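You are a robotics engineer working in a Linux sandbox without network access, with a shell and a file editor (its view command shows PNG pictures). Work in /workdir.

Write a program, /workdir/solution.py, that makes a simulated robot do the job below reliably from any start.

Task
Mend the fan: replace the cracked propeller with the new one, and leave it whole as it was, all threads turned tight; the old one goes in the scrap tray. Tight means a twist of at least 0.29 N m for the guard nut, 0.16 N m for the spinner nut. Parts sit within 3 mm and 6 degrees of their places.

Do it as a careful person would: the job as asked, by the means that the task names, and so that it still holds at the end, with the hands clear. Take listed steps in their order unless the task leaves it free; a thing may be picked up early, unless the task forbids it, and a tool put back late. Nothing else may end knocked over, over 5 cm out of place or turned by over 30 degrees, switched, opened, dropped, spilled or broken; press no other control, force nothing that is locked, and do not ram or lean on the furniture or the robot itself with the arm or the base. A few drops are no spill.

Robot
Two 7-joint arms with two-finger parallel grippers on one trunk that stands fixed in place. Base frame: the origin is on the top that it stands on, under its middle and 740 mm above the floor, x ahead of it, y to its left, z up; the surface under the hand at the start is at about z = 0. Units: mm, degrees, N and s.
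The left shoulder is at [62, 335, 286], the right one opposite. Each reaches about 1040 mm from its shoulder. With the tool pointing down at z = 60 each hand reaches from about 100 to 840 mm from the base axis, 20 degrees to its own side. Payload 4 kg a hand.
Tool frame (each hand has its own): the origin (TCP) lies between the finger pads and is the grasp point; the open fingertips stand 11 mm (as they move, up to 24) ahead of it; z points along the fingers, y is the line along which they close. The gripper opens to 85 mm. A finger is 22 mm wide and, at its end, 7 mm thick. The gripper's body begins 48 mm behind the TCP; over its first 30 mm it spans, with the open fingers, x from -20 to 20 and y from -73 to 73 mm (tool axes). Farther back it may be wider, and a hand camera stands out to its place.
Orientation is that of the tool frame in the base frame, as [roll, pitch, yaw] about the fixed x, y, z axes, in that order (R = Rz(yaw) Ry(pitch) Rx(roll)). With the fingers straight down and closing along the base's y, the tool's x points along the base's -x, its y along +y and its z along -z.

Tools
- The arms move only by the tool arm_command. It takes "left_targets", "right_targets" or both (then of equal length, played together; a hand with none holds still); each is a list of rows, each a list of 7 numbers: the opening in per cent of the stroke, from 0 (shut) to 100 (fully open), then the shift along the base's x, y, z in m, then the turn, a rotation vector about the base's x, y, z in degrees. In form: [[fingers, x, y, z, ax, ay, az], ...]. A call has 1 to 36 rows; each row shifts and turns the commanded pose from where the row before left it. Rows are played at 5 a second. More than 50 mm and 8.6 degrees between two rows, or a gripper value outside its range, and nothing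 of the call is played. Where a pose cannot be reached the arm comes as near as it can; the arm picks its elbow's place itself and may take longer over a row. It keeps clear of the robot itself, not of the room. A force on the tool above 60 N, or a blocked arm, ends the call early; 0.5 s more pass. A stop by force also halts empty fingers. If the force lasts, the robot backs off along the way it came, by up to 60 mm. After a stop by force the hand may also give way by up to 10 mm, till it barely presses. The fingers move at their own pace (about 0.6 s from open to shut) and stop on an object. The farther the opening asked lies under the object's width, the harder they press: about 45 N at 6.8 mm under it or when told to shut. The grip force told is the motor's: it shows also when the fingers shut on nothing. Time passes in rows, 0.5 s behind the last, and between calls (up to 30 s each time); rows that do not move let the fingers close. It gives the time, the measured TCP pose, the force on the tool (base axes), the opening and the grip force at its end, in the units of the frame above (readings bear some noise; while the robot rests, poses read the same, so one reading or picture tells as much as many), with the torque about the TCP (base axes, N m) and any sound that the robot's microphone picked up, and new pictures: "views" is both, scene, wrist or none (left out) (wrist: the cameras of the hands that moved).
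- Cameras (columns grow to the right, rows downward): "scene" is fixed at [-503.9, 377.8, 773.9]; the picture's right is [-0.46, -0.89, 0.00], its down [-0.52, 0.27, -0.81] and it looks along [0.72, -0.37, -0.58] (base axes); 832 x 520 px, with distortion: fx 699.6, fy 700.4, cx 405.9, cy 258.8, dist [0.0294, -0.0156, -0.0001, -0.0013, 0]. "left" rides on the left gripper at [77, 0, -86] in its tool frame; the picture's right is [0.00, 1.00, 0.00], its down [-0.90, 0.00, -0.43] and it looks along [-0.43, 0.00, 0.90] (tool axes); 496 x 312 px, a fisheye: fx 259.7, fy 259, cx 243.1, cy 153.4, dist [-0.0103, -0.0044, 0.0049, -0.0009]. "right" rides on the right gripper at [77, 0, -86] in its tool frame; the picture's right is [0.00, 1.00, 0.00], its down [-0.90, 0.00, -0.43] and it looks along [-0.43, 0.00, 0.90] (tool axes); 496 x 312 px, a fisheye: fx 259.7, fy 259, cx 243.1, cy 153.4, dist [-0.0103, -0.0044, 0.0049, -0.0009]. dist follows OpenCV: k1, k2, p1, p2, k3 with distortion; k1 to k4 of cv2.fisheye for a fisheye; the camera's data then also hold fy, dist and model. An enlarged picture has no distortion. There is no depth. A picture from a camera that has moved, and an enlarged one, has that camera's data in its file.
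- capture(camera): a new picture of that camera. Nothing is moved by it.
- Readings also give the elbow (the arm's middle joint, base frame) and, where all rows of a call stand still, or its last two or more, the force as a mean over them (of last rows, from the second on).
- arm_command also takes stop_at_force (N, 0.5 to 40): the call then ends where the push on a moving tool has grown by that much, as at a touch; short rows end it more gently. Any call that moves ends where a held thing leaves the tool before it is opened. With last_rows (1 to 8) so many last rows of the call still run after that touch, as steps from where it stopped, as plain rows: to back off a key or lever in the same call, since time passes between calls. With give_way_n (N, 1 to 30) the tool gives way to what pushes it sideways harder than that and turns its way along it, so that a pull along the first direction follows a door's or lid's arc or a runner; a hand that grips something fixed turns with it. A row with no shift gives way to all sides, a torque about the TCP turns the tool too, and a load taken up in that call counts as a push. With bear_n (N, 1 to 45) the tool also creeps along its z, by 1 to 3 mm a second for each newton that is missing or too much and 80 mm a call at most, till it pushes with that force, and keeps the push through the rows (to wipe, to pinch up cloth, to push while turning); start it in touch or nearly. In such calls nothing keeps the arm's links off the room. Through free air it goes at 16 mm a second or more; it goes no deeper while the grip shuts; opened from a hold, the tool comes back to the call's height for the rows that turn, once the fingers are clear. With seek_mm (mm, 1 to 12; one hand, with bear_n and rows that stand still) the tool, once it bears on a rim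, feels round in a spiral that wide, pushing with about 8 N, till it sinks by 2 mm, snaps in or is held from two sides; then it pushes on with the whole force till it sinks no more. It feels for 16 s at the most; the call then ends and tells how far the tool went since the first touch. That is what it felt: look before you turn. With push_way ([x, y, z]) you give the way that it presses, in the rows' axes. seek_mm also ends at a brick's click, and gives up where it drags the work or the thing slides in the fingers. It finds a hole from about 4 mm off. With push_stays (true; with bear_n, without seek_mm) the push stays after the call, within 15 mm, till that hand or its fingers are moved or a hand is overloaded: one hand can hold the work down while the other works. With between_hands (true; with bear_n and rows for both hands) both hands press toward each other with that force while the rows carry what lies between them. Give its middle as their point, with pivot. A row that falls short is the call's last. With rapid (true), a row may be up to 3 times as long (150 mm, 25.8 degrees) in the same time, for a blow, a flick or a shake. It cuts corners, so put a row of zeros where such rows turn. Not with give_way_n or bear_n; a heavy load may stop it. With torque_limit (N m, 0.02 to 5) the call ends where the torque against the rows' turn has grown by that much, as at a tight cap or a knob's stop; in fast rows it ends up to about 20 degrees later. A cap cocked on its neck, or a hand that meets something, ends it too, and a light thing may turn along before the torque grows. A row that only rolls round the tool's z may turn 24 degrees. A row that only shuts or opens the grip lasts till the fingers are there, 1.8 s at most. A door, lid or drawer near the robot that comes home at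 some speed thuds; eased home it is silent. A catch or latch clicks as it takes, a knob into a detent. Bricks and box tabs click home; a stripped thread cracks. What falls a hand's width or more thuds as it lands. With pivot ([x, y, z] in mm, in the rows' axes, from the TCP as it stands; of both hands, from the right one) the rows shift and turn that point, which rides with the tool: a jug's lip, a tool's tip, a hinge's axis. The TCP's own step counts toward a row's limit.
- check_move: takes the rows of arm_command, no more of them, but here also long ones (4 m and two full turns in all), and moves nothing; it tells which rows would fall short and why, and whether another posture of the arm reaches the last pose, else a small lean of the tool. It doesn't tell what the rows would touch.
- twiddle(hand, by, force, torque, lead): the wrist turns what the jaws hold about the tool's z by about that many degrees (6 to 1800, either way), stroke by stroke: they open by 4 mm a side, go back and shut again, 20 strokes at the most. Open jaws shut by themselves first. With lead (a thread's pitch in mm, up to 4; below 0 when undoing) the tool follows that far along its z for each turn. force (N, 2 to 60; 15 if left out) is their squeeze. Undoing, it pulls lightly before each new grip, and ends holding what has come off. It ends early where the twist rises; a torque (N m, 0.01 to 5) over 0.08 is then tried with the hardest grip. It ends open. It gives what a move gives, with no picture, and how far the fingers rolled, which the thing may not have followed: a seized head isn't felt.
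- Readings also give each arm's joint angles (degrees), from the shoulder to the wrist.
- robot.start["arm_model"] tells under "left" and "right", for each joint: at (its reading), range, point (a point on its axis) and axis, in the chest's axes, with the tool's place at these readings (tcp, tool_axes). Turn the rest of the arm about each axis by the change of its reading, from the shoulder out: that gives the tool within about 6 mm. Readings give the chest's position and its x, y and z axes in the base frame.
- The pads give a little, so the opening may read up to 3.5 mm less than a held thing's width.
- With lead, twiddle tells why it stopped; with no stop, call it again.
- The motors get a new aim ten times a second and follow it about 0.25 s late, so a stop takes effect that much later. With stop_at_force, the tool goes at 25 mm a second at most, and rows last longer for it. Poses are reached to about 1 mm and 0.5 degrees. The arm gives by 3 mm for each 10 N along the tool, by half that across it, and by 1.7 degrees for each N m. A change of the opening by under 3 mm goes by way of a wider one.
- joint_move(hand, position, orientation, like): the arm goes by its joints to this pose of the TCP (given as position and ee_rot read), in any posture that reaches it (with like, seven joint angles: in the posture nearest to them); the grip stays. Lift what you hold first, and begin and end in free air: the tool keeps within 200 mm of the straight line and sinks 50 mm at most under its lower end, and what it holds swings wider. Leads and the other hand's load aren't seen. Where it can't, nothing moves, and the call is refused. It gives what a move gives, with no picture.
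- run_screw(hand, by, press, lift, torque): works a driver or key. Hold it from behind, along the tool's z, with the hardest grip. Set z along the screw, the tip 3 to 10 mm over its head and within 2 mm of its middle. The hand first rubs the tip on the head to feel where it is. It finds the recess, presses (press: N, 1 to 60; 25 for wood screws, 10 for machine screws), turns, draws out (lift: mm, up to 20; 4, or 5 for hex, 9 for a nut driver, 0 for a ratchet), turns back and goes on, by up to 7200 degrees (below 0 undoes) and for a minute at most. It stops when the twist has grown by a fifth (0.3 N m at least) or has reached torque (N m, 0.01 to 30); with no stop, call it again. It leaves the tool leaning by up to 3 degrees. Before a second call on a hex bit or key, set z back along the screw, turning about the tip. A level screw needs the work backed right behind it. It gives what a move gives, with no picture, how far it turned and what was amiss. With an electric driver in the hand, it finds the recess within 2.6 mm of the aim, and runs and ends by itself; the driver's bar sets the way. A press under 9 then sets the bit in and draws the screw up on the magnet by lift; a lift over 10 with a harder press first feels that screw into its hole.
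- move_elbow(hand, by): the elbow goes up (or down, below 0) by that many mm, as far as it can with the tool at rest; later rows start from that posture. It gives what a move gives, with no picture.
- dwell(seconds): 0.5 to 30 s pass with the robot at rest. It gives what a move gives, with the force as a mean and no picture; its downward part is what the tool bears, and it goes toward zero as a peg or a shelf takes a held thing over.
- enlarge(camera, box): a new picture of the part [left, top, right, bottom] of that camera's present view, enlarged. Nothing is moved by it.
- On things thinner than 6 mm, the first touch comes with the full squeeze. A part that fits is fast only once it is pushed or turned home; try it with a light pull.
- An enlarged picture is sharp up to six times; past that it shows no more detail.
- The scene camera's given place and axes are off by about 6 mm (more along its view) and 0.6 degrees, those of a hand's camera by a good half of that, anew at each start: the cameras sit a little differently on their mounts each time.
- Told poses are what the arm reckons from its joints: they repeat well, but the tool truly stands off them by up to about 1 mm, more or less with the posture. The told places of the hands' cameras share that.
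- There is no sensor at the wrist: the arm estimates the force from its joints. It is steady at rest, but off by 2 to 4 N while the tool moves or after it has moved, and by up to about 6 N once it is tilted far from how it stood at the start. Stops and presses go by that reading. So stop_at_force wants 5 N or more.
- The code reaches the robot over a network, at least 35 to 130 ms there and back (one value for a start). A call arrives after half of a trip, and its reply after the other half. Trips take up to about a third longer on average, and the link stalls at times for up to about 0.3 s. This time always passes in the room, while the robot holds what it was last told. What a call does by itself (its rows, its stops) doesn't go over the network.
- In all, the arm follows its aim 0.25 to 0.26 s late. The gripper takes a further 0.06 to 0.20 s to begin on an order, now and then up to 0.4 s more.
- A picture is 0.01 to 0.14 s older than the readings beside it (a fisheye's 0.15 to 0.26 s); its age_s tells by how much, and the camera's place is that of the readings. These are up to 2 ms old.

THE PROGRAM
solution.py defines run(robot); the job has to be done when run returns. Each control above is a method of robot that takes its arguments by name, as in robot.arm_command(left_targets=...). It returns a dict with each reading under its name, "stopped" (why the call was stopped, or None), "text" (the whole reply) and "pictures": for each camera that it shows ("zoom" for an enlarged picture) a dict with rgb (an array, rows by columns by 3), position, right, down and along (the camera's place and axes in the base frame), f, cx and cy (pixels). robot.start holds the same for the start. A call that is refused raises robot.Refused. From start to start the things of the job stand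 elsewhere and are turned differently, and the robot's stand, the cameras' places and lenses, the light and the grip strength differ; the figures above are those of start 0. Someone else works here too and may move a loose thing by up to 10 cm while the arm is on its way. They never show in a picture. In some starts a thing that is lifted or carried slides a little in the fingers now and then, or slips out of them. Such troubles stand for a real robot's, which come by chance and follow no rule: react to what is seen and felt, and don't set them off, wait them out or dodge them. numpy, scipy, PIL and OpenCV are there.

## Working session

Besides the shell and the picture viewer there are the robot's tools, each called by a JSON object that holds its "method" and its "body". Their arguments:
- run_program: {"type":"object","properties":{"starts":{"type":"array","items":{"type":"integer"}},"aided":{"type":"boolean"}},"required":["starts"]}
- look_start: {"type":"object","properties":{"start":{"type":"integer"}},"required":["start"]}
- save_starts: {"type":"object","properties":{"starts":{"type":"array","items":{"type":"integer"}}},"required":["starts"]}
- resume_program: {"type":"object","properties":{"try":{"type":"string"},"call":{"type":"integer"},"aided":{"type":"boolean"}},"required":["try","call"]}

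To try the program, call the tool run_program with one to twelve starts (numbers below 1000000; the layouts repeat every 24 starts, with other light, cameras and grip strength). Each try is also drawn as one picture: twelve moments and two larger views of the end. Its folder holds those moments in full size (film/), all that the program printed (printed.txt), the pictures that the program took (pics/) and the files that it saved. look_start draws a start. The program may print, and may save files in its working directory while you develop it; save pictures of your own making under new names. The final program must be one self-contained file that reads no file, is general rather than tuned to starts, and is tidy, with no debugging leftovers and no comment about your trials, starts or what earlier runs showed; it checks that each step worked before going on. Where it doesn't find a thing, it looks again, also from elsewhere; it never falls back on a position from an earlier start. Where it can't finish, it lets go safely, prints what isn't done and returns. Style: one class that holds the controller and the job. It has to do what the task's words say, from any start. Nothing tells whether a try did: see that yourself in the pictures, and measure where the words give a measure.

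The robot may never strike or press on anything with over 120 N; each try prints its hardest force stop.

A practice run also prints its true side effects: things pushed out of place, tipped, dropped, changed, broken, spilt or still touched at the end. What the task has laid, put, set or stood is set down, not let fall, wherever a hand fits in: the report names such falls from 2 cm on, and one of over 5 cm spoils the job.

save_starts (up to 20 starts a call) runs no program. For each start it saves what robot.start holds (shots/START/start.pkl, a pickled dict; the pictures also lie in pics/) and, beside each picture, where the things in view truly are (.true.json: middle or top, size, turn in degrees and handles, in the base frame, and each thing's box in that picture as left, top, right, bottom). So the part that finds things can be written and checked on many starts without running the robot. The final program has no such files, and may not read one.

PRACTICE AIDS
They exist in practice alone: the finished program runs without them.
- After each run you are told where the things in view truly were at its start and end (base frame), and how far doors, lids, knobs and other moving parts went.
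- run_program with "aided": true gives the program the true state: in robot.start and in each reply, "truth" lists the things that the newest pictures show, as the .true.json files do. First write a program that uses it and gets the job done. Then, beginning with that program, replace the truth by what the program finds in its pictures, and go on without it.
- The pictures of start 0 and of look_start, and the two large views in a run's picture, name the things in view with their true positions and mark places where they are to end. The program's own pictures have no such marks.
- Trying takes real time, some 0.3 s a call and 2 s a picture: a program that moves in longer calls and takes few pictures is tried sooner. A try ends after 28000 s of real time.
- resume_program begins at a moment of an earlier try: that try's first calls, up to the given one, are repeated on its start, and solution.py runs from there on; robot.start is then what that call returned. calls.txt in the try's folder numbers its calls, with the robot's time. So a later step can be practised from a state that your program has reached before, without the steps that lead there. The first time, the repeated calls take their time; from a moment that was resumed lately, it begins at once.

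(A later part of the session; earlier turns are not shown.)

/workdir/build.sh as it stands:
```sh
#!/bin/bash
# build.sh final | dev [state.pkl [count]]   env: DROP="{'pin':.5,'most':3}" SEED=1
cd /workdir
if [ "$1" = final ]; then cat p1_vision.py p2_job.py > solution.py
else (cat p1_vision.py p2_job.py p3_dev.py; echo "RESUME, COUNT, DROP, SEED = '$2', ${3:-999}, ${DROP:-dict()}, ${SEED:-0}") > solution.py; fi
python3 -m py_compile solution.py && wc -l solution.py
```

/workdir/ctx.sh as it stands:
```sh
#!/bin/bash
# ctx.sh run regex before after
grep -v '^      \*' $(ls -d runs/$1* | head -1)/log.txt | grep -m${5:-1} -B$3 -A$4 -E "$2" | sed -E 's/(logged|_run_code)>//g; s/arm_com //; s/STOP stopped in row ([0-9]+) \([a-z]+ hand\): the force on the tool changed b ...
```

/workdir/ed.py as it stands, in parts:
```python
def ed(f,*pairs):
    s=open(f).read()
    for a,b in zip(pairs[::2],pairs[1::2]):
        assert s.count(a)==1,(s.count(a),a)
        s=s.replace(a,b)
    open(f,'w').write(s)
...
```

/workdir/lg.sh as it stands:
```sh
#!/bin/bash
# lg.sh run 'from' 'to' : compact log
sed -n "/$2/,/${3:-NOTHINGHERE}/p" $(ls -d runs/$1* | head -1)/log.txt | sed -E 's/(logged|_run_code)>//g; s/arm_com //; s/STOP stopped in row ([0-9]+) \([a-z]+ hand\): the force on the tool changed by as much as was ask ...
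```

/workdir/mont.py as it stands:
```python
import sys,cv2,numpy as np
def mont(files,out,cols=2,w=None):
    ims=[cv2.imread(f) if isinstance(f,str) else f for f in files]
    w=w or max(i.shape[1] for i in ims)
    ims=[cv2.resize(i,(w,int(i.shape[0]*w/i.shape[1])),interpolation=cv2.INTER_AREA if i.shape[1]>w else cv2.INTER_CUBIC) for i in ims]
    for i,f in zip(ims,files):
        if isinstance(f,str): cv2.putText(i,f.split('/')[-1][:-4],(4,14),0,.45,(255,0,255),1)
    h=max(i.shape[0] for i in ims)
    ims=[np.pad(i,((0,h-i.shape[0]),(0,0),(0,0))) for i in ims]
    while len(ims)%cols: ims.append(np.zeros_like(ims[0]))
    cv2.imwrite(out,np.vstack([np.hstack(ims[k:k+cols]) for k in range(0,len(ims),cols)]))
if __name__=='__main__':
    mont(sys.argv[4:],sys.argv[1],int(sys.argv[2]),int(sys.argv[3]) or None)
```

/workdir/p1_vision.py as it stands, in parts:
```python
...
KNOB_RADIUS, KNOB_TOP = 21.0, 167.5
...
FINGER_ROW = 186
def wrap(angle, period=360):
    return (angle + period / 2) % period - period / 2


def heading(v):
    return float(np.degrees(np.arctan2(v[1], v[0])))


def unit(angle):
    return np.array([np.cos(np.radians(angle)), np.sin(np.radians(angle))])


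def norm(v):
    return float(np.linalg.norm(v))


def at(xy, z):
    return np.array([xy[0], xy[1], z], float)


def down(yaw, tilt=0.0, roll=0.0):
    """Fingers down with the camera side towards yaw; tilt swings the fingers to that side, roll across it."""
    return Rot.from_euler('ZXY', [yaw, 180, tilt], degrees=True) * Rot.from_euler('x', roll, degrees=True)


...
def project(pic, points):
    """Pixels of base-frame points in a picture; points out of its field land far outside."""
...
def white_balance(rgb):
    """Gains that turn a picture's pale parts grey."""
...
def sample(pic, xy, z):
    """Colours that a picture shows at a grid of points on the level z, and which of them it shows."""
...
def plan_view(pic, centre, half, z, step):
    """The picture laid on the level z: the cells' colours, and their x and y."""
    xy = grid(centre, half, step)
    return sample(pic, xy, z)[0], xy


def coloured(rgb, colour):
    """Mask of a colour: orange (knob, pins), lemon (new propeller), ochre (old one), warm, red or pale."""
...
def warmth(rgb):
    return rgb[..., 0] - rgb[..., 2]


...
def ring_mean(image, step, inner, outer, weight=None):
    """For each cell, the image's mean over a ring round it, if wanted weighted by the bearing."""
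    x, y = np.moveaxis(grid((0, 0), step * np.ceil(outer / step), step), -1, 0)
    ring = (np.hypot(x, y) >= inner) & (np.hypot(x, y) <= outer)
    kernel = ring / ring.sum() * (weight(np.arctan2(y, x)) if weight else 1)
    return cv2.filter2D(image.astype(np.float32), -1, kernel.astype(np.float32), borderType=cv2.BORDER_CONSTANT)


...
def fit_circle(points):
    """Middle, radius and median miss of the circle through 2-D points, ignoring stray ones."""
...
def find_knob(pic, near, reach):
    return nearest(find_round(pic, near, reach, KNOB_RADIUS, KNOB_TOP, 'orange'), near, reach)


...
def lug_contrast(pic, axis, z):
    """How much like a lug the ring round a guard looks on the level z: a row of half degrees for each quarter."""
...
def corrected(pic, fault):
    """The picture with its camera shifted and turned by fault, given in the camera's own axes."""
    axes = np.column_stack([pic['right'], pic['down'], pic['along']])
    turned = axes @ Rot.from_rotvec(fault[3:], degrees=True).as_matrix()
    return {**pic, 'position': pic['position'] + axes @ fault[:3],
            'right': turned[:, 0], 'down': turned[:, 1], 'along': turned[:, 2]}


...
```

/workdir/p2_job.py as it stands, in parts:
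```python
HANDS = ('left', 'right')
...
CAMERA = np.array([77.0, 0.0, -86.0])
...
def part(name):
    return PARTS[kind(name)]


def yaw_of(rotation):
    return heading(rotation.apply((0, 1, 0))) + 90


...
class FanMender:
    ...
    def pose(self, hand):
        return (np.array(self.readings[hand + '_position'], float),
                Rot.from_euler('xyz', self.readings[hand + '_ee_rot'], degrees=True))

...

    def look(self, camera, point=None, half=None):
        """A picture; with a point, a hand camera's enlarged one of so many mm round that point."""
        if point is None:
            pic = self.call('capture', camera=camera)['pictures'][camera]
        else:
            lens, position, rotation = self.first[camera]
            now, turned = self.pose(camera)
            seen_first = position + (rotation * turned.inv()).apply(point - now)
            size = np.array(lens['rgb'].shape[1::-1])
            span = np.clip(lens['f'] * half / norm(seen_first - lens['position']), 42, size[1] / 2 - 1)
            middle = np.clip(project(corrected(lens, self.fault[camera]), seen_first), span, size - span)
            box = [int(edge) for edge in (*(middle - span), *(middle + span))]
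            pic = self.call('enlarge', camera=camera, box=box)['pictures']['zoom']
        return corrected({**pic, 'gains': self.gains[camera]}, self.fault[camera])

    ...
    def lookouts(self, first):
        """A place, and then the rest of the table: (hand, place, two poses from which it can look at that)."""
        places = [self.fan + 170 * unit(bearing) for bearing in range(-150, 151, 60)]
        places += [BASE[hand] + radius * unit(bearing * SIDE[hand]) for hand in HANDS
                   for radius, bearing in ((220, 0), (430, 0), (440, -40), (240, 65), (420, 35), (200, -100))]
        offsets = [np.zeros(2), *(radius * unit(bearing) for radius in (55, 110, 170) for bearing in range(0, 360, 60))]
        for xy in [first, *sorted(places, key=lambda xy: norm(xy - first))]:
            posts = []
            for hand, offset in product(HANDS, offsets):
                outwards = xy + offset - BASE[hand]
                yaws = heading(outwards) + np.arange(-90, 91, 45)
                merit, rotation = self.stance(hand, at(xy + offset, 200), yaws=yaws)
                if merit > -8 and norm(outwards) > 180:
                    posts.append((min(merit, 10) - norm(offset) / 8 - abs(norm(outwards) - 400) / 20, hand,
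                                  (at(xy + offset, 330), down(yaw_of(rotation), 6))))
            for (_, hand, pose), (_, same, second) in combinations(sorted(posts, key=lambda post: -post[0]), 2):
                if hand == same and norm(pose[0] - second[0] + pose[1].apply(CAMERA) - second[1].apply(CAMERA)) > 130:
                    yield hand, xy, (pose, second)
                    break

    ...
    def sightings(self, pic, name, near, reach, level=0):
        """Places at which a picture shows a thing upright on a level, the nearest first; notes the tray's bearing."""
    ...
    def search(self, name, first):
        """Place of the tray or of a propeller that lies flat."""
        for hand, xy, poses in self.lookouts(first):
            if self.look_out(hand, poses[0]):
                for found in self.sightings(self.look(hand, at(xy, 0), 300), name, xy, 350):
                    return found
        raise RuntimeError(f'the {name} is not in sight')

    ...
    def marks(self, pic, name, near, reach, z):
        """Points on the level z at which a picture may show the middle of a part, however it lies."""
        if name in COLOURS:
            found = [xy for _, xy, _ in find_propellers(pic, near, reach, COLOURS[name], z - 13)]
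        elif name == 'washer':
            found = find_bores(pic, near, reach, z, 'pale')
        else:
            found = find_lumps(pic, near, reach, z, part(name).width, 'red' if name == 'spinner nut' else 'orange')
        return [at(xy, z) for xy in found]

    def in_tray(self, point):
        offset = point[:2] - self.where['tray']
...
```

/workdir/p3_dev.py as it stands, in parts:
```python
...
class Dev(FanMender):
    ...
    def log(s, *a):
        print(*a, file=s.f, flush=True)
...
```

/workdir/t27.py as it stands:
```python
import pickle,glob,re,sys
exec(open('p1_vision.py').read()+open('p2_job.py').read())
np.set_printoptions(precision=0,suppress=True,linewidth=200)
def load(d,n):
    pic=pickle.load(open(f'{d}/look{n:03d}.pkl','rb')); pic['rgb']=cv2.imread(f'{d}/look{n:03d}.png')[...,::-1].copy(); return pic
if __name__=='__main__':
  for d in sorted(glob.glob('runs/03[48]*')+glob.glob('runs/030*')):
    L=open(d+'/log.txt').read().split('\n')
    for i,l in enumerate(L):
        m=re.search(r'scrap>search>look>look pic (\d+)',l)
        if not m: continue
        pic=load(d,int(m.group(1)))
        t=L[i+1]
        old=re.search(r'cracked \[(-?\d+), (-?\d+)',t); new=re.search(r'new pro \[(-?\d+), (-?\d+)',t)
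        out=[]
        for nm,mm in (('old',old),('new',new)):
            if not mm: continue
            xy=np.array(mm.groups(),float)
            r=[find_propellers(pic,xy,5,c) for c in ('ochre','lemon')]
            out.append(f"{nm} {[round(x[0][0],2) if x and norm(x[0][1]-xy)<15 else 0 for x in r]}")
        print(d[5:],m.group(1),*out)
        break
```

View /workdir/m.png

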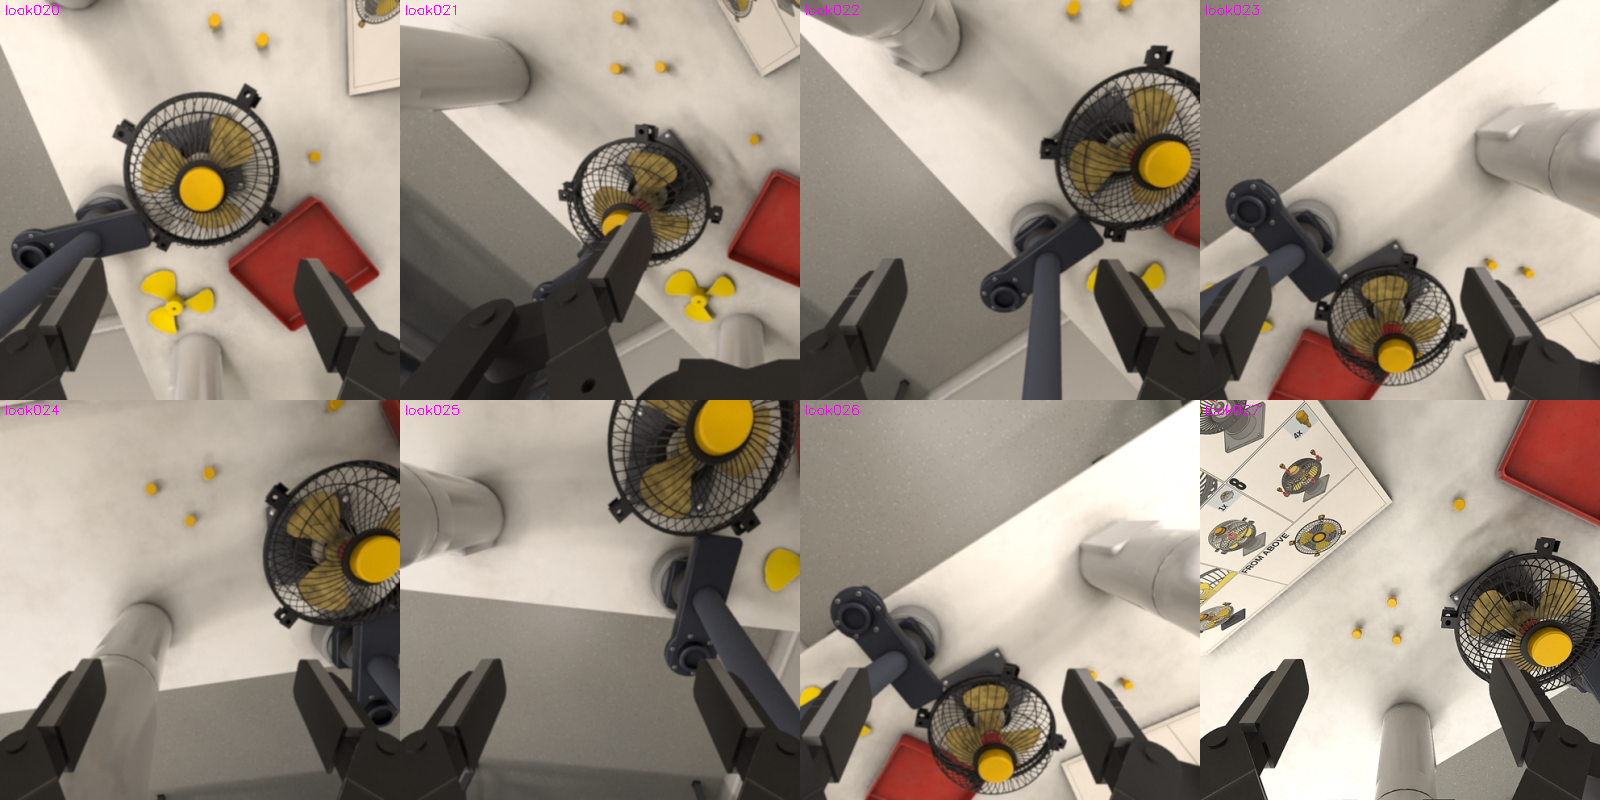

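```bash
cd /workdir; cp p1_vision.py p1_v7.py; cp p2_job.py p2_v7.py; cat ed.py; cat > e.py <<'E'
from ed import *
ed('p2_job.py',
'''    def look(self, camera, point=None, half=None):
''',
'''    def pixel(self, hand, pose, point):
        """Where a hand's camera shows a point when the tool is at a pose."""
        lens, position, rotation = self.first[hand]
        return project(corrected(lens, self.fault[hand]), position + (rotation * pose[1].inv()).apply(point - pose[0]))

    def look(self, camera, point=None, half=None):
''',
'''            lens, position, rotation = self.first[camera]
            now, turned = self.pose(camera)
            seen_first = position + (rotation * turned.inv()).apply(point - now)
            size = np.array(lens['rgb'].shape[1::-1])
            span = np.clip(lens['f'] * half / norm(seen_first - lens['position']), 42, size[1] / 2 - 1)
            middle = np.clip(project(corrected(lens, self.fault[camera]), seen_first), span, size - span)
''',
'''            lens, (position, rotation) = self.first[camera][0], self.pose(camera)
            size = np.array(lens['rgb'].shape[1::-1])
            span = np.clip(lens['f'] * half / norm(position + rotation.apply(CAMERA) - point), 42, size[1] / 2 - 1)
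            middle = np.clip(self.pixel(camera, (position, rotation), point), span, size - span)
''',
'''        """A place, and then the rest of the table: (hand, place, two poses from which it can look at that)."""
''',
'''        """A place, and then the rest of the table: (hand, place, two poses from which it can look at that).

        The poses differ each time that a step is tried again.
        """
''',
'''        offsets = [np.zeros(2), *(radius * unit(bearing) for radius in (55, 110, 170) for bearing in range(0, 360, 60))]
''',
'''        bearings = np.arange(0, 360, 60) + 13 * self.setbacks[self.doing]
        offsets = [np.zeros(2), *(radius * unit(bearing) for radius in (55, 110, 170) for bearing in bearings)]
''',
'''            posts = []
''',
'''            posts, top = [], at(xy, KNOB_TOP * (norm(xy - self.fan) < 120))
''',
'''                    posts.append((min(merit, 10) - norm(offset) / 8 - abs(norm(outwards) - 400) / 20, hand,
                                  (at(xy + offset, 330), down(yaw_of(rotation), 6))))
''',
'''                    pose = at(xy + offset, 330), down(yaw_of(rotation), 6)
                    merit = min(merit, 10) - max(self.pixel(hand, pose, top)[1] + 20 - FINGER_ROW, 0)
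                    posts.append((merit - norm(offset) / 8 - abs(norm(outwards) - 400) / 20, hand, pose))
''',
'''part(name).width, 'red' if name == 'spinner nut' else 'orange')
''',
'''part(name).width, 'red' if name == 'spinner nut' else 'orange')
        if name == 'dome':  # over the fan, its knob may run together with the blades
            found = self.sightings(pic, name, near, reach, z - part(name).bite) + found
''')
E
python3 e.py; awk 'length>120' p1_vision.py p2_job.py; ./build.sh dev /workdir/runs/041_start148/state0109.pkl 3; ./sm.sh 041_start150 | grep -v '   put\|^== take\|^== put'; ./sm.sh 041_start158 | tail -32
```

```text
def ed(f,*pairs):
    s=open(f).read()
    for a,b in zip(pairs[::2],pairs[1::2]):
        assert s.count(a)==1,(s.count(a),a)
        s=s.replace(a,b)
    open(f,'w').write(s)
def between(f,a,b,new):
    s=open(f).read();i=s.index(a);j=s.index(b,i+1)
    open(f,'w').write(s[:i]+new+s[j:])
1691 solution.py
== find the tray and the new propeller call 29
    77 l take_off>put_down>put_down>fly  p [179.9, 91.3, 68.9] r [179.7, 0.2, -48.2] w 0.0 q [47, 24, -20, 137, 21, 21, -37] STOP stopped in row 8 (left hand): the held thing left the tool; the commanded pose is now the measured one ['heard: thud']
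!!!!! the pin 2 slipped from the fingers
== recover the pin 2 call 78
   located pin 2 ('right', ([147.64, -19.86,   7.64])) | true ['[210, 24, 14] 11 t0', '[147, -21, 14] 52 t180', '[139, 35, 14] -90 t0']
    93 r fetch>grip  p [148.1, -11.5, 25.7] r [-179.6, 35.1, 89.6] w 16.0 q [62, 57, -29, 94, 26, 73, -14]  
== recover the pin 2 call 102
   located pin 2 ('right', ([ 197.75, -660.55,    9.62])) | true ['[210, 24, 14] 11 t0', '[202, -656, 8] 143 t90', '[139, 35, 14] -90 t0']
    118 r take_by_shank>grip  p [211.6, -641.4, 24.0] r [-179.9, -0.2, -126.9] w 0.0 q [-46, 37, 25, 126, -38, 24, -25]  
    119 r take_by_shank>grip  p [211.6, -641.4, 23.9] r [-179.9, -0.2, -126.9] w 28.1 q [-46, 37, 25, 126, -38, 24, -25]  
!!!!! the fingers did not shut on the pin 2
== recover the pin 2 call 119
   located pin 2 ('right', ([ 100.63, -667.45,    6.3 ])) | true ['[210, 24, 14] 11 t0', '[103, -662, 8] 165 t90', '[139, 35, 14] -90 t0']
    132 r take_by_shank>grip  p [106.4, -645.5, 24.2] r [-179.6, 0.0, -105.0] w 5.6 q [-63, 35, 26, 131, -44, 22, 21]  
== scrap the old propeller call 251
== tighten the guard nut call 256
== look the fan over call 416
!!!!! the dome does not show in its place
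== look the fan over call 419
== scrap the old propeller call 421
== clear the hands call 426
== clear the hands call 426
== put the pin 1 on call 277
!!!!! the pin 1 does not stand where it did
== recover the pin 1 call 281
   located pin 1 ('left', ([452.63, -72.85,   5.11])) | true ['[340, -21, 14] 153 t0', '[454, -72, 14] 165 t180', '[331, 35, 14] 129 t0', '[401, -55, 14] -111 t0']
    300 l fetch>grip  p [435.8, -90.3, 32.2] r [-179.7, -59.2, 44.0] w 0.0 q [87, 77, 34, 60, 20, 76, -124]  
    301 l fetch>grip  p [435.6, -90.3, 32.3] r [-179.9, -59.1, 44.3] w 34.7 q [87, 77, 34, 60, 20, 76, -124]  
!!!!! the fingers did not shut on the pin 1
== recover the pin 1 call 302
   located pin 1 ('right', ([452.95, -72.14,   7.98])) | true ['[340, -21, 14] 153 t0', '[454, -72, 14] 165 t180', '[331, 35, 14] 129 t0', '[401, -55, 14] -111 t0']
    324 l fetch>grip  p [435.6, -88.0, 32.5] r [179.6, -59.4, 44.7] w 0.0 q [78, 74, 12, 60, 40, 82, -135]  
    325 l fetch>grip  p [435.7, -88.2, 32.6] r [-179.8, -59.4, 44.1] w 34.7 q [78, 74, 12, 60, 40, 82, -135]  
!!!!! the fingers did not shut on the pin 1
== recover the pin 1 call 326
   located pin 1 ('right', ([452.53, -70.84,   6.89])) | true ['[340, -21, 14] 153 t0', '[453, -70, 14] 166 t180', '[331, 35, 14] 129 t0', '[401, -55, 14] -111 t0']
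    345 r fetch>grip  p [455.4, -78.5, 26.3] r [180.0, 35.0, -71.4] w 16.1 q [-1, 51, -18, 104, -36, 37, -51]  
   put pin 1 [ 320.56 -444.78] bias [-0.15  0.58 -0.03] astray {'pin 1'}
== recover the pin 1 call 354
   located pin 1 ('right', ([ 322.12, -444.49,    8.68])) | true ['[340, -21, 14] 153 t0', '[325, -440, 6] 167 t69', '[331, 35, 14] 129 t0', '[401, -55, 14] -111 t0']
    369 r take_by_shank>grip  p [329.6, -424.3, 24.6] r [179.8, -0.1, -111.4] w 5.6 q [-11, 32, 11, 137, -26, 13, -66]  
   put pin 1 [400.43   9.22] bias None astray {'pin 1'}
== recover the pin 1 call 392
   located pin 1 ('left', ([406.3 ,  13.46,   9.69])) | true ['[340, -21, 14] 153 t0', '[402, 14, 8] -84 t90', '[331, 35, 14] 129 t0', '[401, -55, 14] -111 t0']
    413 r take_by_shank>grip  p [383.4, 12.9, 24.1] r [-180.0, -0.2, 5.6] w 5.3 q [48, 44, 3, 102, -3, 35, -38]  
   put pin 1 [490.43   5.09] bias [ 0.69 -0.4  -0.  ] astray set()
== put the pin 1 on call 435
== put the pin 2 on call 455
== put the pin 3 on call 472
== put the pin 4 on call 487
== look the fan over call 503
== scrap the old propeller call 506
== clear the hands call 511
== clear the hands call 512
```

{"method": "resume_program", "body": {"try": "041_start148", "call": 109, "aided": true}}

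```text
start 148: the program ran to its end; ended at 459 s after 67 calls; force stops 0; side effects: none; picture: runs/042_start148/film.png
truly, at the start (base frame, mm): lower wire guard middle [160.0, 50.0, 90.0], turned -90.0 degrees; new propeller middle [50.0, -190.0, 13.0], turned 102.0 degrees; domed wire guard middle [160.0, 50.0, 137.0], turned -90.0 degrees; guard nut middle [160.0, 50.0, 79.0], turned -90.0 degrees; spinner nut middle [160.0, 50.0, 135.0], turned -90.0 degrees; rim pin middle [232.0, -22.0, 111.0], turned -90.0 degrees; rim pin middle [232.0, 122.0, 111.0], turned -90.0 degrees; rim pin middle [88.0, 122.0, 111.0], turned -90.0 degrees; rim pin middle [88.0, -22.0, 111.0], turned -90.0 degrees; cracked propeller middle [157.0, 45.0, 107.0], turned -90.0 degrees; scrap top [287.0, -172.0, 4.0], turned -61.0 degrees; leaflet middle [492.0, 298.0, 133.0], turned -92.0 degrees; scrap tray middle [287.0, -172.0, 15.0], turned -61.0 degrees
truly, at the end (base frame, mm): lower wire guard middle [160.0, 50.0, 90.0], turned -90.0 degrees; new propeller middle [50.0, -190.0, 13.0], turned 102.0 degrees; thrust washer middle [370.0, -5.0, 3.0], turned -179.0 degrees; domed wire guard middle [231.0, 536.0, 33.0], turned 34.0 degrees; guard nut middle [160.0, 50.0, 79.0], turned -90.0 degrees; spinner nut middle [460.0, -45.0, 9.0], turned 27.0 degrees; rim pin middle [327.0, 19.0, 14.0], turned 128.0 degrees; rim pin middle [270.0, 267.0, 14.0], turned -49.0 degrees; rim pin middle [275.0, 186.0, 14.0], turned -157.0 degrees; rim pin middle [220.0, 222.0, 14.0], turned -61.0 degrees; cracked propeller middle [157.0, 45.0, 107.0], turned -89.0 degrees; scrap top [287.0, -172.0, 4.0], turned -61.0 degrees; leaflet middle [492.0, 298.0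, 133.0], turned -92.0 degrees
The fan is mended.
calls 176 pics 25 t 458.7 dev drops 0
```

```bash
cd /workdir; cat > chg.py <<'E'
import sys,re,glob
L=open(sorted(glob.glob(f'runs/{sys.argv[1]}*'))[0]+'/log.txt').read().split('\n')
pat=sys.argv[2]; last=None;n=0;title=''
for l in L:
    m=re.match(r'(\d+) ',l)
    if m: n=int(m.group(1))
    if l.startswith('====='): title=l[6:].split(' wall')[0]
    if l.startswith('      *'):
        v=[t[8:] for t in l[8:].split(' | ') if t.startswith(pat)]
        if v and v!=last: print(n,title,v); last=v
E
python3 chg.py 041_start158 'scrap t' | head -20; python3 chg.py 041_start158 'rim pin' | head -20; grep -n 'put pin' runs/041_start158/log.txt | head -4;  ./ctx.sh 041_start150 'does not show in its place' 4 4
```

```text
14 gauge the left hand ['[248, -204, 15] -108 t0']
308 recover the pin 1 ['[258, -197, 15] -108 t0']
331 recover the pin 1 ['[266, -191, 15] -108 t0']
3 find the fan ['[232, -22, 111] -90 t0', '[232, 122, 111] -90 t0', '[88, 122, 111] -90 t0', '[88, -22, 111] -90 t0']
45 take the pin 4 off ['[340, -21, 14] 153 t0', '[232, 122, 111] -90 t0', '[88, 122, 111] -90 t0', '[88, -22, 111] -90 t0']
62 take the pin 3 off ['[340, -21, 14] 153 t0', '[232, 122, 111] -90 t0', '[88, 122, 111] -90 t0', '[401, -55, 14] -111 t0']
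80 take the pin 2 off ['[340, -21, 14] 153 t0', '[232, 122, 111] -90 t0', '[331, 35, 14] 129 t0', '[401, -55, 14] -111 t0']
98 take the pin 1 off ['[340, -21, 14] 153 t0', '[402, 11, 14] -105 t0', '[331, 35, 14] 129 t0', '[401, -55, 14] -111 t0']
281 put the pin 1 on ['[340, -21, 14] 153 t0', '[432, -37, 14] 165 t180', '[331, 35, 14] 129 t0', '[401, -55, 14] -111 t0']
285 recover the pin 1 ['[340, -21, 14] 153 t0', '[454, -72, 14] 165 t180', '[331, 35, 14] 129 t0', '[401, -55, 14] -111 t0']
331 recover the pin 1 ['[340, -21, 14] 153 t0', '[453, -70, 14] 166 t180', '[331, 35, 14] 129 t0', '[401, -55, 14] -111 t0']
358 recover the pin 1 ['[340, -21, 14] 153 t0', '[325, -440, 6] 167 t69', '[331, 35, 14] 129 t0', '[401, -55, 14] -111 t0']
392 recover the pin 1 ['[340, -21, 14] 153 t0', '[402, 14, 8] -84 t90', '[331, 35, 14] 129 t0', '[401, -55, 14] -111 t0']
435 recover the pin 1 ['[340, -21, 14] 153 t0', '[490, 5, 14] -70 t0', '[331, 35, 14] 129 t0', '[401, -55, 14] -111 t0']
459 put the pin 2 on ['[340, -21, 14] 153 t0', '[232, 122, 111] -50 t0', '[331, 35, 14] 129 t0', '[401, -55, 14] -111 t0']
476 put the pin 3 on ['[340, -21, 14] 153 t0', '[232, 122, 111] -50 t0', '[88, 122, 111] -105 t0', '[401, -55, 14] -111 t0']
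491 put the pin 4 on ['[340, -21, 14] 153 t0', '[232, 122, 111] -50 t0', '[88, 122, 111] -105 t0', '[88, -22, 111] -90 t1']
506 look the fan over ['[232, -22, 111] -90 t0', '[232, 122, 111] -50 t0', '[88, 122, 111] -105 t0', '[88, -22, 111] -90 t0']
74:   put pin 4 [339.89 -20.41] bias [1.67 0.92 0.  ] astray set()
103:   put pin 3 [400.2  -55.38] bias [0.24 0.55 0.  ] astray set()
133:   put pin 2 [330.12  35.07] bias [0.69 0.58 0.  ] astray set()
163:   put pin 1 [401.18  10.78] bias [-0.15  0.58 -0.03] astray set()
===== look the fan over wall 36017 t 1057.9 call 416
417 t=1059.3 l fly>move  p [232.8,-222.5,292.1] r [179.9,-0.4,-45.0] F [0.5,-0.8,-0.2] w 85.1  
418 t=1061.2 l inspect>dome_seated>fly  p [159.4,-147.7,330.0] r [-180.0,-0.2,-78.2] F [0.6,1.0,0.2] w 85.1  
419 capture left look>look pic 49
!!!!! the dome does not show in its place
===== look the fan over wall 36021 t 1061.2 call 419
420 t=1062.2 l inspect>dome_seated>fly  p [159.7,-148.0,329.6] r [180.0,-0.1,-78.1] F [1.0,0.5,1.3] w 85.1  
421 capture left look>look pic 50
===== scrap the old propeller wall 36023 t 1062.2 call 421
```

```bash
cd /workdir; T=1 W=330 ./lg.sh 041_start158 'put the pin 1 on' '^285 ' | head -16;  W=200 ./lg.sh 041_start158 '^289 ' '^304 '; cat > t41.py <<'E'
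from t27 import *
np.set_printoptions(precision=2)
d='runs/041_start150'
st=pickle.load(open(d+'/state0416.pkl','rb'))
axis=st['axis']['left']; lugs=st['lugs']['left']
for n in (49,50):
    pic=load(d,n)
    beside = abs(wrap(np.arange(0, 90, 0.5) - lugs, 90)) > 11
    c=np.sort(lug_contrast(pic, axis, 107), axis=0)[1, beside]
    print(n,axis,lugs,find_knob(pic,axis,4),find_knob(pic,axis,20),c.max(), np.arange(0, 90, 0.5)[beside][c.argmax()])
E
python3 t41.py; python3 mont.py m.png 2 700 runs/041_start150/look049.png runs/041_start150/look050.png
```

```text
===== put the pin 1 on wall 35697 t 814.4 call 277
   chose right 12 [23,-7]
278 t=818.3 l rest>swing  p [302.1,470.1,429.7] r [179.8,-0.1,30.2] F [-0.1,-0.5,-1.0] w 84.9 q [0,-6,26,89,2,96,-4]  
279 t=821.6 r put_on>pick_up>fly  p [397.5,9.0,238.6] r [-179.8,-11.9,29.8] F [1.4,-0.5,0.1] w 27.6 q [36,20,-15,98,11,52,-26]  
280 t=823.2 r fly>move  p [397.3,8.6,84.6] r [-179.8,-11.9,29.9] F [-0.7,2.0,0.5] w 27.6 q [41,33,-9,110,19,26,-34]  
281 enlarge right look>look pic 34
      * new pro [158,45,107] -87 t0 | domed w [160,50,137] -90 t0 | spinner [160,50,135] 102 t0 | rim pin [340,-21,14] 153 t0 | rim pin [432,-37,14] 165 t180 | rim pin [331,35,14] 129 t0 | rim pin [401,-55,14] -111 t0 | cracked [243,-206,17] -130 t0 | scrap t [248,-204,15] -108 t0
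!!!!! the pin 1 does not stand where it did
===== recover the pin 1 wall 35707 t 823.2 call 281
282 t=825.7 r rise>move  p [396.9,8.5,323.1] r [-179.8,-12.0,29.8] F [-1.3,0.5,-0.7] w 27.6 q [35,16,-16,87,9,67,-23]  
283 t=828.3 r rest>swing  p [339.5,-330.2,430.1] r [-179.9,-0.2,0.0] F [1.8,0.2,-0.8] w 27.6 q [6,-5,6,88,0,96,0]  
284 t=832.5 l look_out>fly  p [400.9,10.2,329.5] r [179.9,-6.1,-43.1] F [-0.4,0.5,-2.0] w 84.9 q [38,17,-6,82,2,75,-2]  
285 enlarge left look>look pic 35
===== put the pin 1 on wall 36032 t 1114.8 call 435
   chose right 12 [28,-7]
436 t=1117.5 l rise>move  p [490.5,4.2,323.2] r [179.9,0.1,-52.2] F [0.9,0.3,-0.2] w 34.1 q [24,35,-27,58,15,90,6]  
289 enlarge left look>look pic 37
290 t=838.6 l rise>move  p [412.6,-32.1,323.1] r [179.9,-11.9,-45.5] F [0.0,-0.3,-1.6] w 84.9 q [39,19,-9,82,3,67,-3]  
291 t=841.1 l look_out>fly  p [247.7,-205.7,329.5] r [-179.9,-6.2,-70.6] F [-0.6,-0.1,-1.3] w 84.9 q [62,33,-17,59,10,83,-6]  
292 enlarge left look>look pic 38
293 t=847.3 l fly>fly  p [377.1,-146.3,199.1] r [179.9,0.1,44.4] F [-0.5,-0.7,-0.9] w 34.7 q [63,41,13,68,-9,72,-95]  
294 t=849.7 l fly>move  p [377.7,-146.9,75.8] r [179.6,-59.9,44.8] F [-0.7,-2.1,-0.2] w 34.7 q [90,77,33,47,19,91,-122]  
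295 t=850.7 l settle>move  p [376.9,-147.0,76.6] r [-179.7,-59.9,43.9] F [0.1,-1.5,-0.4] w 34.7 q [90,77,33,47,19,91,-122]  
296 t=855.6 l advance>move {'saf': 6} p [434.2,-92.6,32.5] r [179.9,-59.2,44.1] F [-0.2,-3.1,0.8] w 34.7 q [87,77,34,60,20,76,-124] TOUCH21 
297 t=856.9 l advance>move {'saf': 6} p [437.1,-89.5,31.9] r [-179.7,-58.9,43.7] F [1.4,-1.4,3.7] w 34.7 q [87,76,34,61,20,75,-124] TOUCH3 
298 t=858.1 l advance>move {'saf': 6} p [437.3,-89.2,31.8] r [179.5,-58.9,44.2] F [0.2,-0.8,4.1] w 34.7 q [87,76,34,61,20,74,-124] TOUCH3 
299 t=859.1 l recover>fetch>move  p [436.3,-90.4,32.4] r [179.9,-59.3,44.3] F [0.6,-1.3,3.8] w 34.7 q [87,77,34,60,20,76,-124]  
300 t=860.5 l close_on>grip  p [435.8,-90.3,32.2] r [-179.7,-59.2,44.0] F [1.7,-2.2,2.7] w 0.0 q [87,77,34,60,20,76,-124]  
301 t=862.1 l close_on>grip  p [435.6,-90.3,32.3] r [-179.9,-59.1,44.3] F [0.6,-0.9,0.0] w 34.7 q [87,77,34,60,20,76,-124]  
302 t=864.9 l recover>fetch>move  p [375.8,-146.1,73.8] r [-179.5,-60.1,43.8] F [-0.4,-1.9,0.0] w 34.7 q [90,78,33,47,19,91,-122]  
!!!!! the fingers did not shut on the pin 1
===== recover the pin 1 wall 35754 t 864.9 call 302
303 t=867.6 l straighten>move  p [376.0,-145.9,197.8] r [-179.5,-1.1,43.7] F [-0.2,-0.5,-1.9] w 34.7 q [64,41,13,67,-8,73,-95]  
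304 t=869.2 l rise>move  p [376.6,-146.5,320.7] r [-179.5,-1.1,43.8] F [-0.4,0.5,-0.8] w 34.7 q [62,38,14,49,-8,94,-96]  
49 [ 160.4  -149.47] 44.80305727901856 None None 0.0018825539 7.5
50 [ 160.4  -149.47] 44.80305727901856 [ 161.45 -149.69] [ 161.45 -149.68] 0.003984397 8.5
```

View /workdir/m.png

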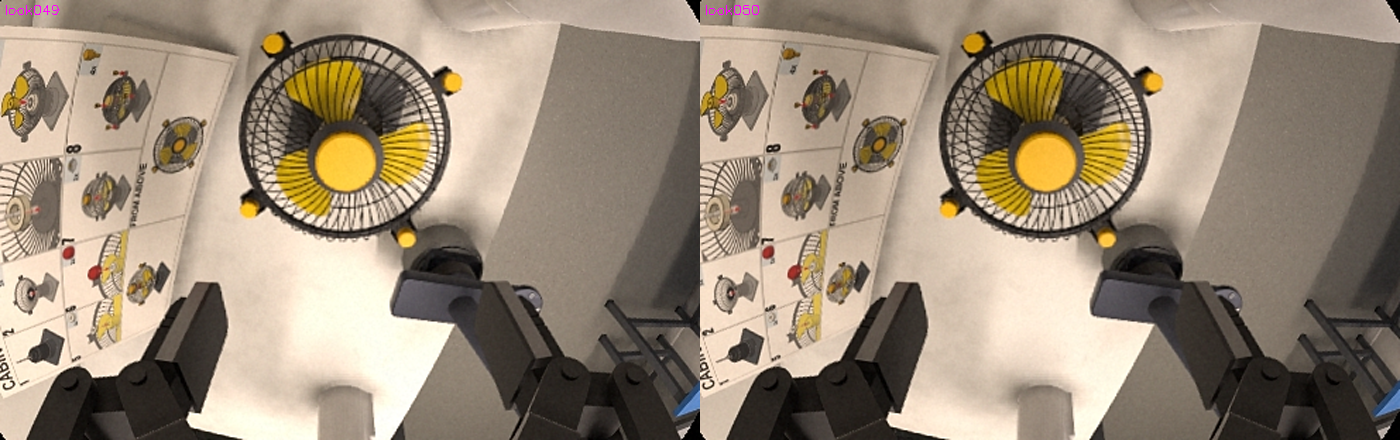

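```bash
cd /workdir; cat > t42.py <<'E'
from t27 import *
np.set_printoptions(precision=2)
def dbg(pic,near,reach=4,radius=KNOB_RADIUS,z=KNOB_TOP,colour='orange'):
    step = radius / 8
    rgb, xy = plan_view(pic, near, reach + 2 * radius, z, step)
    strength = warmth(rgb) * coloured(rgb, colour)
    score = ring_mean(strength, step, 0, radius) - ring_mean(strength, step, 1.4 * radius, 1.9 * radius)
    score /= ring_mean(rgb[..., 0], step, 0, radius) + 40
    i=np.unravel_index(score.argmax(),score.shape); middle=xy[i]
    bearings=heading(middle - pic['position'][:2]) + np.arange(-100, 101, 4)
    for play in (0.4, 0.2):
        radii = radius * np.linspace(1 - play, 1 + play, int(200 * play))
        p = middle + unit(bearings).T[:, None] * radii[:, None]
        c, seen = sample(pic, p, z)
        edge = gaussian_filter1d(warmth(c), 3, axis=1, order=1, mode='nearest').argmin(1)
        middle, size, miss = fit_circle(p[np.arange(len(p)), edge])
    return round(float(score.max()),2), round(size,1), round(miss,2), (middle-near).round(1), rgb[len(rgb)//2,len(rgb)//2].round()
for d in sorted(glob.glob('runs/041*')+glob.glob('runs/038*')):
    L=open(d+'/log.txt').read().split('\n')
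    sts=sorted(glob.glob(d+'/state*.pkl')); st=pickle.load(open(sts[-1],'rb'))
    for i,l in enumerate(L):
        m=re.search(r'capture (\w+) .*pic (\d+)',l)
        if m and 'dome_seated' in l+L[i-1]:
            pic=load(d,int(m.group(2)))
            print(d[5:],m.group(2),dbg(pic,st['axis'][m.group(1)]))
E
python3 t42.py
```

```text
038_start121 33 (0.61, np.float64(21.2), np.float64(0.11), array([-0.8,  1.2]), array([213., 172.,  49.], dtype=float32))
038_start123 44 (0.58, np.float64(20.9), np.float64(0.15), array([-0.3, -0. ]), array([174., 140.,  41.], dtype=float32))
038_start123 49 (0.62, np.float64(21.0), np.float64(0.08), array([ 0. , -0.9]), array([154., 122.,   7.], dtype=float32))
038_start125 33 (0.57, np.float64(21.1), np.float64(0.09), array([-1.7,  1.5]), array([194., 156.,  45.], dtype=float32))
038_start125 38 (0.69, np.float64(20.8), np.float64(0.09), array([-1.6,  1.6]), array([186., 147.,   8.], dtype=float32))
038_start127 33 (0.67, np.float64(20.9), np.float64(0.0), array([-0.5, -0. ]), array([171., 135.,   3.], dtype=float32))
038_start127 38 (0.56, np.float64(20.9), np.float64(0.0), array([0.7, 1. ]), array([198., 161.,  55.], dtype=float32))
038_start129 32 (0.58, np.float64(21.0), np.float64(0.1), array([ 0.9, -0.1]), array([211., 171.,  60.], dtype=float32))
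038_start129 37 (0.58, np.float64(21.0), np.float64(0.11), array([-0.6,  0.3]), array([218., 179.,  62.], dtype=float32))
038_start131 34 (0.57, np.float64(21.1), np.float64(0.1), array([0.2, 1.9]), array([166., 133.,  34.], dtype=float32))
038_start131 39 (0.7, np.float64(21.0), np.float64(0.16), array([-1.4,  0.9]), array([167., 135.,   5.], dtype=float32))
038_start133 33 (0.73, np.float64(20.9), np.float64(0.12), array([0.2, 0.4]), array([211., 169.,   3.], dtype=float32))
038_start133 38 (0.59, np.float64(21.1), np.float64(0.21), array([ 0.6, -1.2]), array([215., 175.,  51.], dtype=float32))
038_start135 33 (0.58, np.float64(21.0), np.float64(0.11), array([ 0.6, -1.5]), array([226., 186.,  60.], dtype=float32))
038_start135 38 (0.59, np.float64(21.0), np.float64(0.12), array([ 0.1, -1.7]), array([238., 197.,  63.], dtype=float32))
038_start138 33 (0.58, np.float64(21.2), np.float64(0.15), array([-0. ,  0.3]), array([217., 176.,  57.], dtype=float32))
038_start138 38 (0.66, np.float64(20.9), np.float64(0.03), array([-0.7,  0.1]), array([187., 149.,  14.], dtype=float32))
038_start140 33 (0.58, np.float64(21.1), np.float64(0.0), array([-0.2,  0.8]), array([198., 160.,  48.], dtype=float32))
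038_start140 38 (0.69, np.float64(21.0), np.float64(0.15), array([0.5, 0.6]), array([191., 153.,   7.], dtype=float32))
041_start142 33 (0.51, np.float64(21.2), np.float64(0.09), array([ 0.5, -0. ]), array([220., 181.,  73.], dtype=float32))
041_start142 38 (0.69, np.float64(21.0), np.float64(0.11), array([0.7, 0.6]), array([140., 110.,   4.], dtype=float32))
041_start144 32 (0.61, np.float64(21.1), np.float64(0.0), array([ 0.2, -0.5]), array([198., 161.,  39.], dtype=float32))
041_start144 37 (0.74, np.float64(20.9), np.float64(0.18), array([-1.2, -1.1]), array([226., 185.,   9.], dtype=float32))
041_start146 33 (0.55, np.float64(20.9), np.float64(0.0), array([-0.5, -0. ]), array([181., 145.,  39.], dtype=float32))
041_start146 38 (0.72, np.float64(20.9), np.float64(0.0), array([-0.7,  1.4]), array([212., 169.,   7.], dtype=float32))
041_start150 44 (0.71, np.float64(20.9), np.float64(0.09), array([-0.4, -0.8]), array([192., 155.,   9.], dtype=float32))
041_start150 49 (0.37, np.float64(20.2), np.float64(2.29), array([  8. , -12.5]), array([229., 202.,  71.], dtype=float32))
041_start150 50 (0.55, np.float64(21.0), np.float64(0.1), array([ 1.1, -0.2]), array([230., 190.,  64.], dtype=float32))
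041_start152 32 (0.57, np.float64(20.9), np.float64(0.18), array([-0.2, -0.3]), array([163., 130.,  35.], dtype=float32))
041_start152 37 (0.68, np.float64(21.0), np.float64(0.29), array([0.3, 0.1]), array([173., 138.,  11.], dtype=float32))
041_start154 33 (0.56, np.float64(21.0), np.float64(0.11), array([-0.5,  1.1]), array([171., 139.,  43.], dtype=float32))
041_start154 51 (0.68, np.float64(20.8), np.float64(0.07), array([-0.4, -0.6]), array([177., 141.,   5.], dtype=float32))
041_start156 33 (0.57, np.float64(21.0), np.float64(0.09), array([-0.4,  0.8]), array([218., 180.,  58.], dtype=float32))
041_start156 38 (0.57, np.float64(20.9), np.float64(0.11), array([-0.8, -0.1]), array([228., 187.,  60.], dtype=float32))
041_start158 33 (0.5, np.float64(21.0), np.float64(0.13), array([-0.5, -0.3]), array([180., 146.,  49.], dtype=float32))
041_start158 62 (0.65, np.float64(21.1), np.float64(0.21), array([-1.5,  0.6]), array([173., 136.,   6.], dtype=float32))
041_start161 32 (0.54, np.float64(21.2), np.float64(0.16), array([0.3, 0.2]), array([191., 154.,  49.], dtype=float32))
041_start161 37 (0.69, np.float64(20.9), np.float64(0.15), array([-0.8,  1. ]), array([183., 145.,   2.], dtype=float32))
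041_start163 32 (0.71, np.float64(21.4), np.float64(0.23), array([0.5, 1.1]), array([225., 184.,  21.], dtype=float32))
041_start163 37 (0.55, np.float64(21.0), np.float64(0.16), array([ 0.3, -1.1]), array([252., 216.,  84.], dtype=float32))
041_start165 32 (0.65, np.float64(21.0), np.float64(0.09), array([0.6, 0.9]), array([243., 196.,  35.], dtype=float32))
041_start165 37 (0.69, np.float64(21.0), np.float64(0.13), array([-0.8, -0.7]), array([241., 194.,  15.], dtype=float32))
```

```bash
cd /workdir; cat > t43.py <<'E'
from t27 import *
np.set_printoptions(precision=3)
d='runs/041_start150'
st=pickle.load(open(d+'/state0416.pkl','rb'))
axis=st['axis']['left']
for n in (49,50):
    pic=load(d,n)
    rgb,xy=plan_view(pic,axis,12,KNOB_TOP,1.)
    r,g,b=np.moveaxis(rgb,-1,0); hue=60*(g-b)/(r-b)
    print(n,pic['gains'],white_balance(pic['rgb']),rgb.mean((0,1)),hue.mean(),hue.std(),coloured(rgb,'orange').mean())
out=[]
for d in sorted(glob.glob('runs/041*')+glob.glob('runs/038*')):
    L=open(d+'/log.txt').read().split('\n')
    sts=sorted(glob.glob(d+'/state*.pkl')); st=pickle.load(open(sts[-1],'rb'))
    for i,l in enumerate(L):
        m=re.search(r'capture (\w+) .*pic (\d+)',l)
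        if m and 'dome_seated' in l+L[i-1]:
            pic=load(d,int(m.group(2)))
            res=[]
            for gains in (pic['gains'],white_balance(pic['rgb'])):
                rgb,xy=plan_view({**pic,'gains':gains},st['axis'][m.group(1)],12,KNOB_TOP,1.)
                r,g,b=np.moveaxis(rgb,-1,0); hue=60*(g-b)/(r-b)
                res+=[hue.mean(),r.mean()]
            out.append(res)
out=np.array(out); print(out[np.argsort(-out[:,0])][:12].round(1)); print(out.mean(0),out.std(0))
E
python3 t43.py
```

```text
49 [0.904 1.    1.118] [0.908 1.    1.115] [229.928 204.574  71.724] 50.404976 0.9003109 0.5488
50 [0.904 1.    1.118] [0.907 1.    1.115] [229.398 191.307  66.918] 45.939526 0.56955934 1.0
[[ 50.4 229.9  50.2 230.7]
 [ 48.4 224.8  48.2 226.1]
 [ 47.9 238.   48.1 237.2]
 [ 47.8 212.5  47.8 212.8]
 [ 47.7 193.7  47.4 195.1]
 [ 47.7 220.5  47.6 221.6]
 [ 47.6 181.   47.5 181.5]
 [ 47.4 211.3  47.2 212.5]
 [ 47.4 165.5  47.1 166.6]
 [ 47.4 188.8  47.1 190. ]
 [ 47.4 171.1  47.2 171.8]
 [ 47.3 182.8  47.  183.7]]
[ 46.231 198.956  46.013 199.757] [ 1.374 26.709  1.406 26.67 ]
```

```bash
cd /workdir; cat > t44.py <<'E'
from t27 import *
np.set_printoptions(precision=3)
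G={}
for f in glob.glob('runs/0[234]*/state0028.pkl')+glob.glob('runs/0[234]*/state0029.pkl'):
    st=pickle.load(open(f,'rb'))
    for c in HANDS: G[f.split('/')[1][4:],c]=st['gains'][c]
g=np.array(list(G.values())); print(len(g),np.percentile(g,[0,5,25,50,75,100],axis=0))
E
python3 t44.py; ls *.py | tr '\n' ' '
```

```text
120 [[0.892 0.953 0.985]
 [0.919 0.972 1.013]
 [0.938 0.979 1.044]
 [0.954 0.985 1.068]
 [0.973 0.99  1.09 ]
 [1.027 1.005 1.157]]
chg.py dev2.py devlib.py e.py e1.py e10.py e11.py e12.py e13.py e14.py e2.py e3.py e4.py e5.py e6.py e7.py e8.py e9.py ed.py mont.py p1_v5a.py p1_v5b.py p1_v6.py p1_v7.py p1_vision.py p2_job.py p2_v1.py p2_v2.py p2_v3a.py p2_v3b.py p2_v4a.py p2_v5a.py p2_v5b.py p2_v6.py p2_v7.py p3_dev.py pics.py probe.py pv.py slides.py solution.py t1.py t10.py t11.py t12.py t13.py t14.py t15.py t16.py t17.py t18.py t19.py t2.py t20.py t21.py t22.py t23.py t24.py t25.py t26.py t27.py t28.py t29.py t3.py t30.py t31.py t4.py t40.py t41.py t42.py t43.py t44.py t5.py t6.py t7.py t8.py t9.py x1.py 
```

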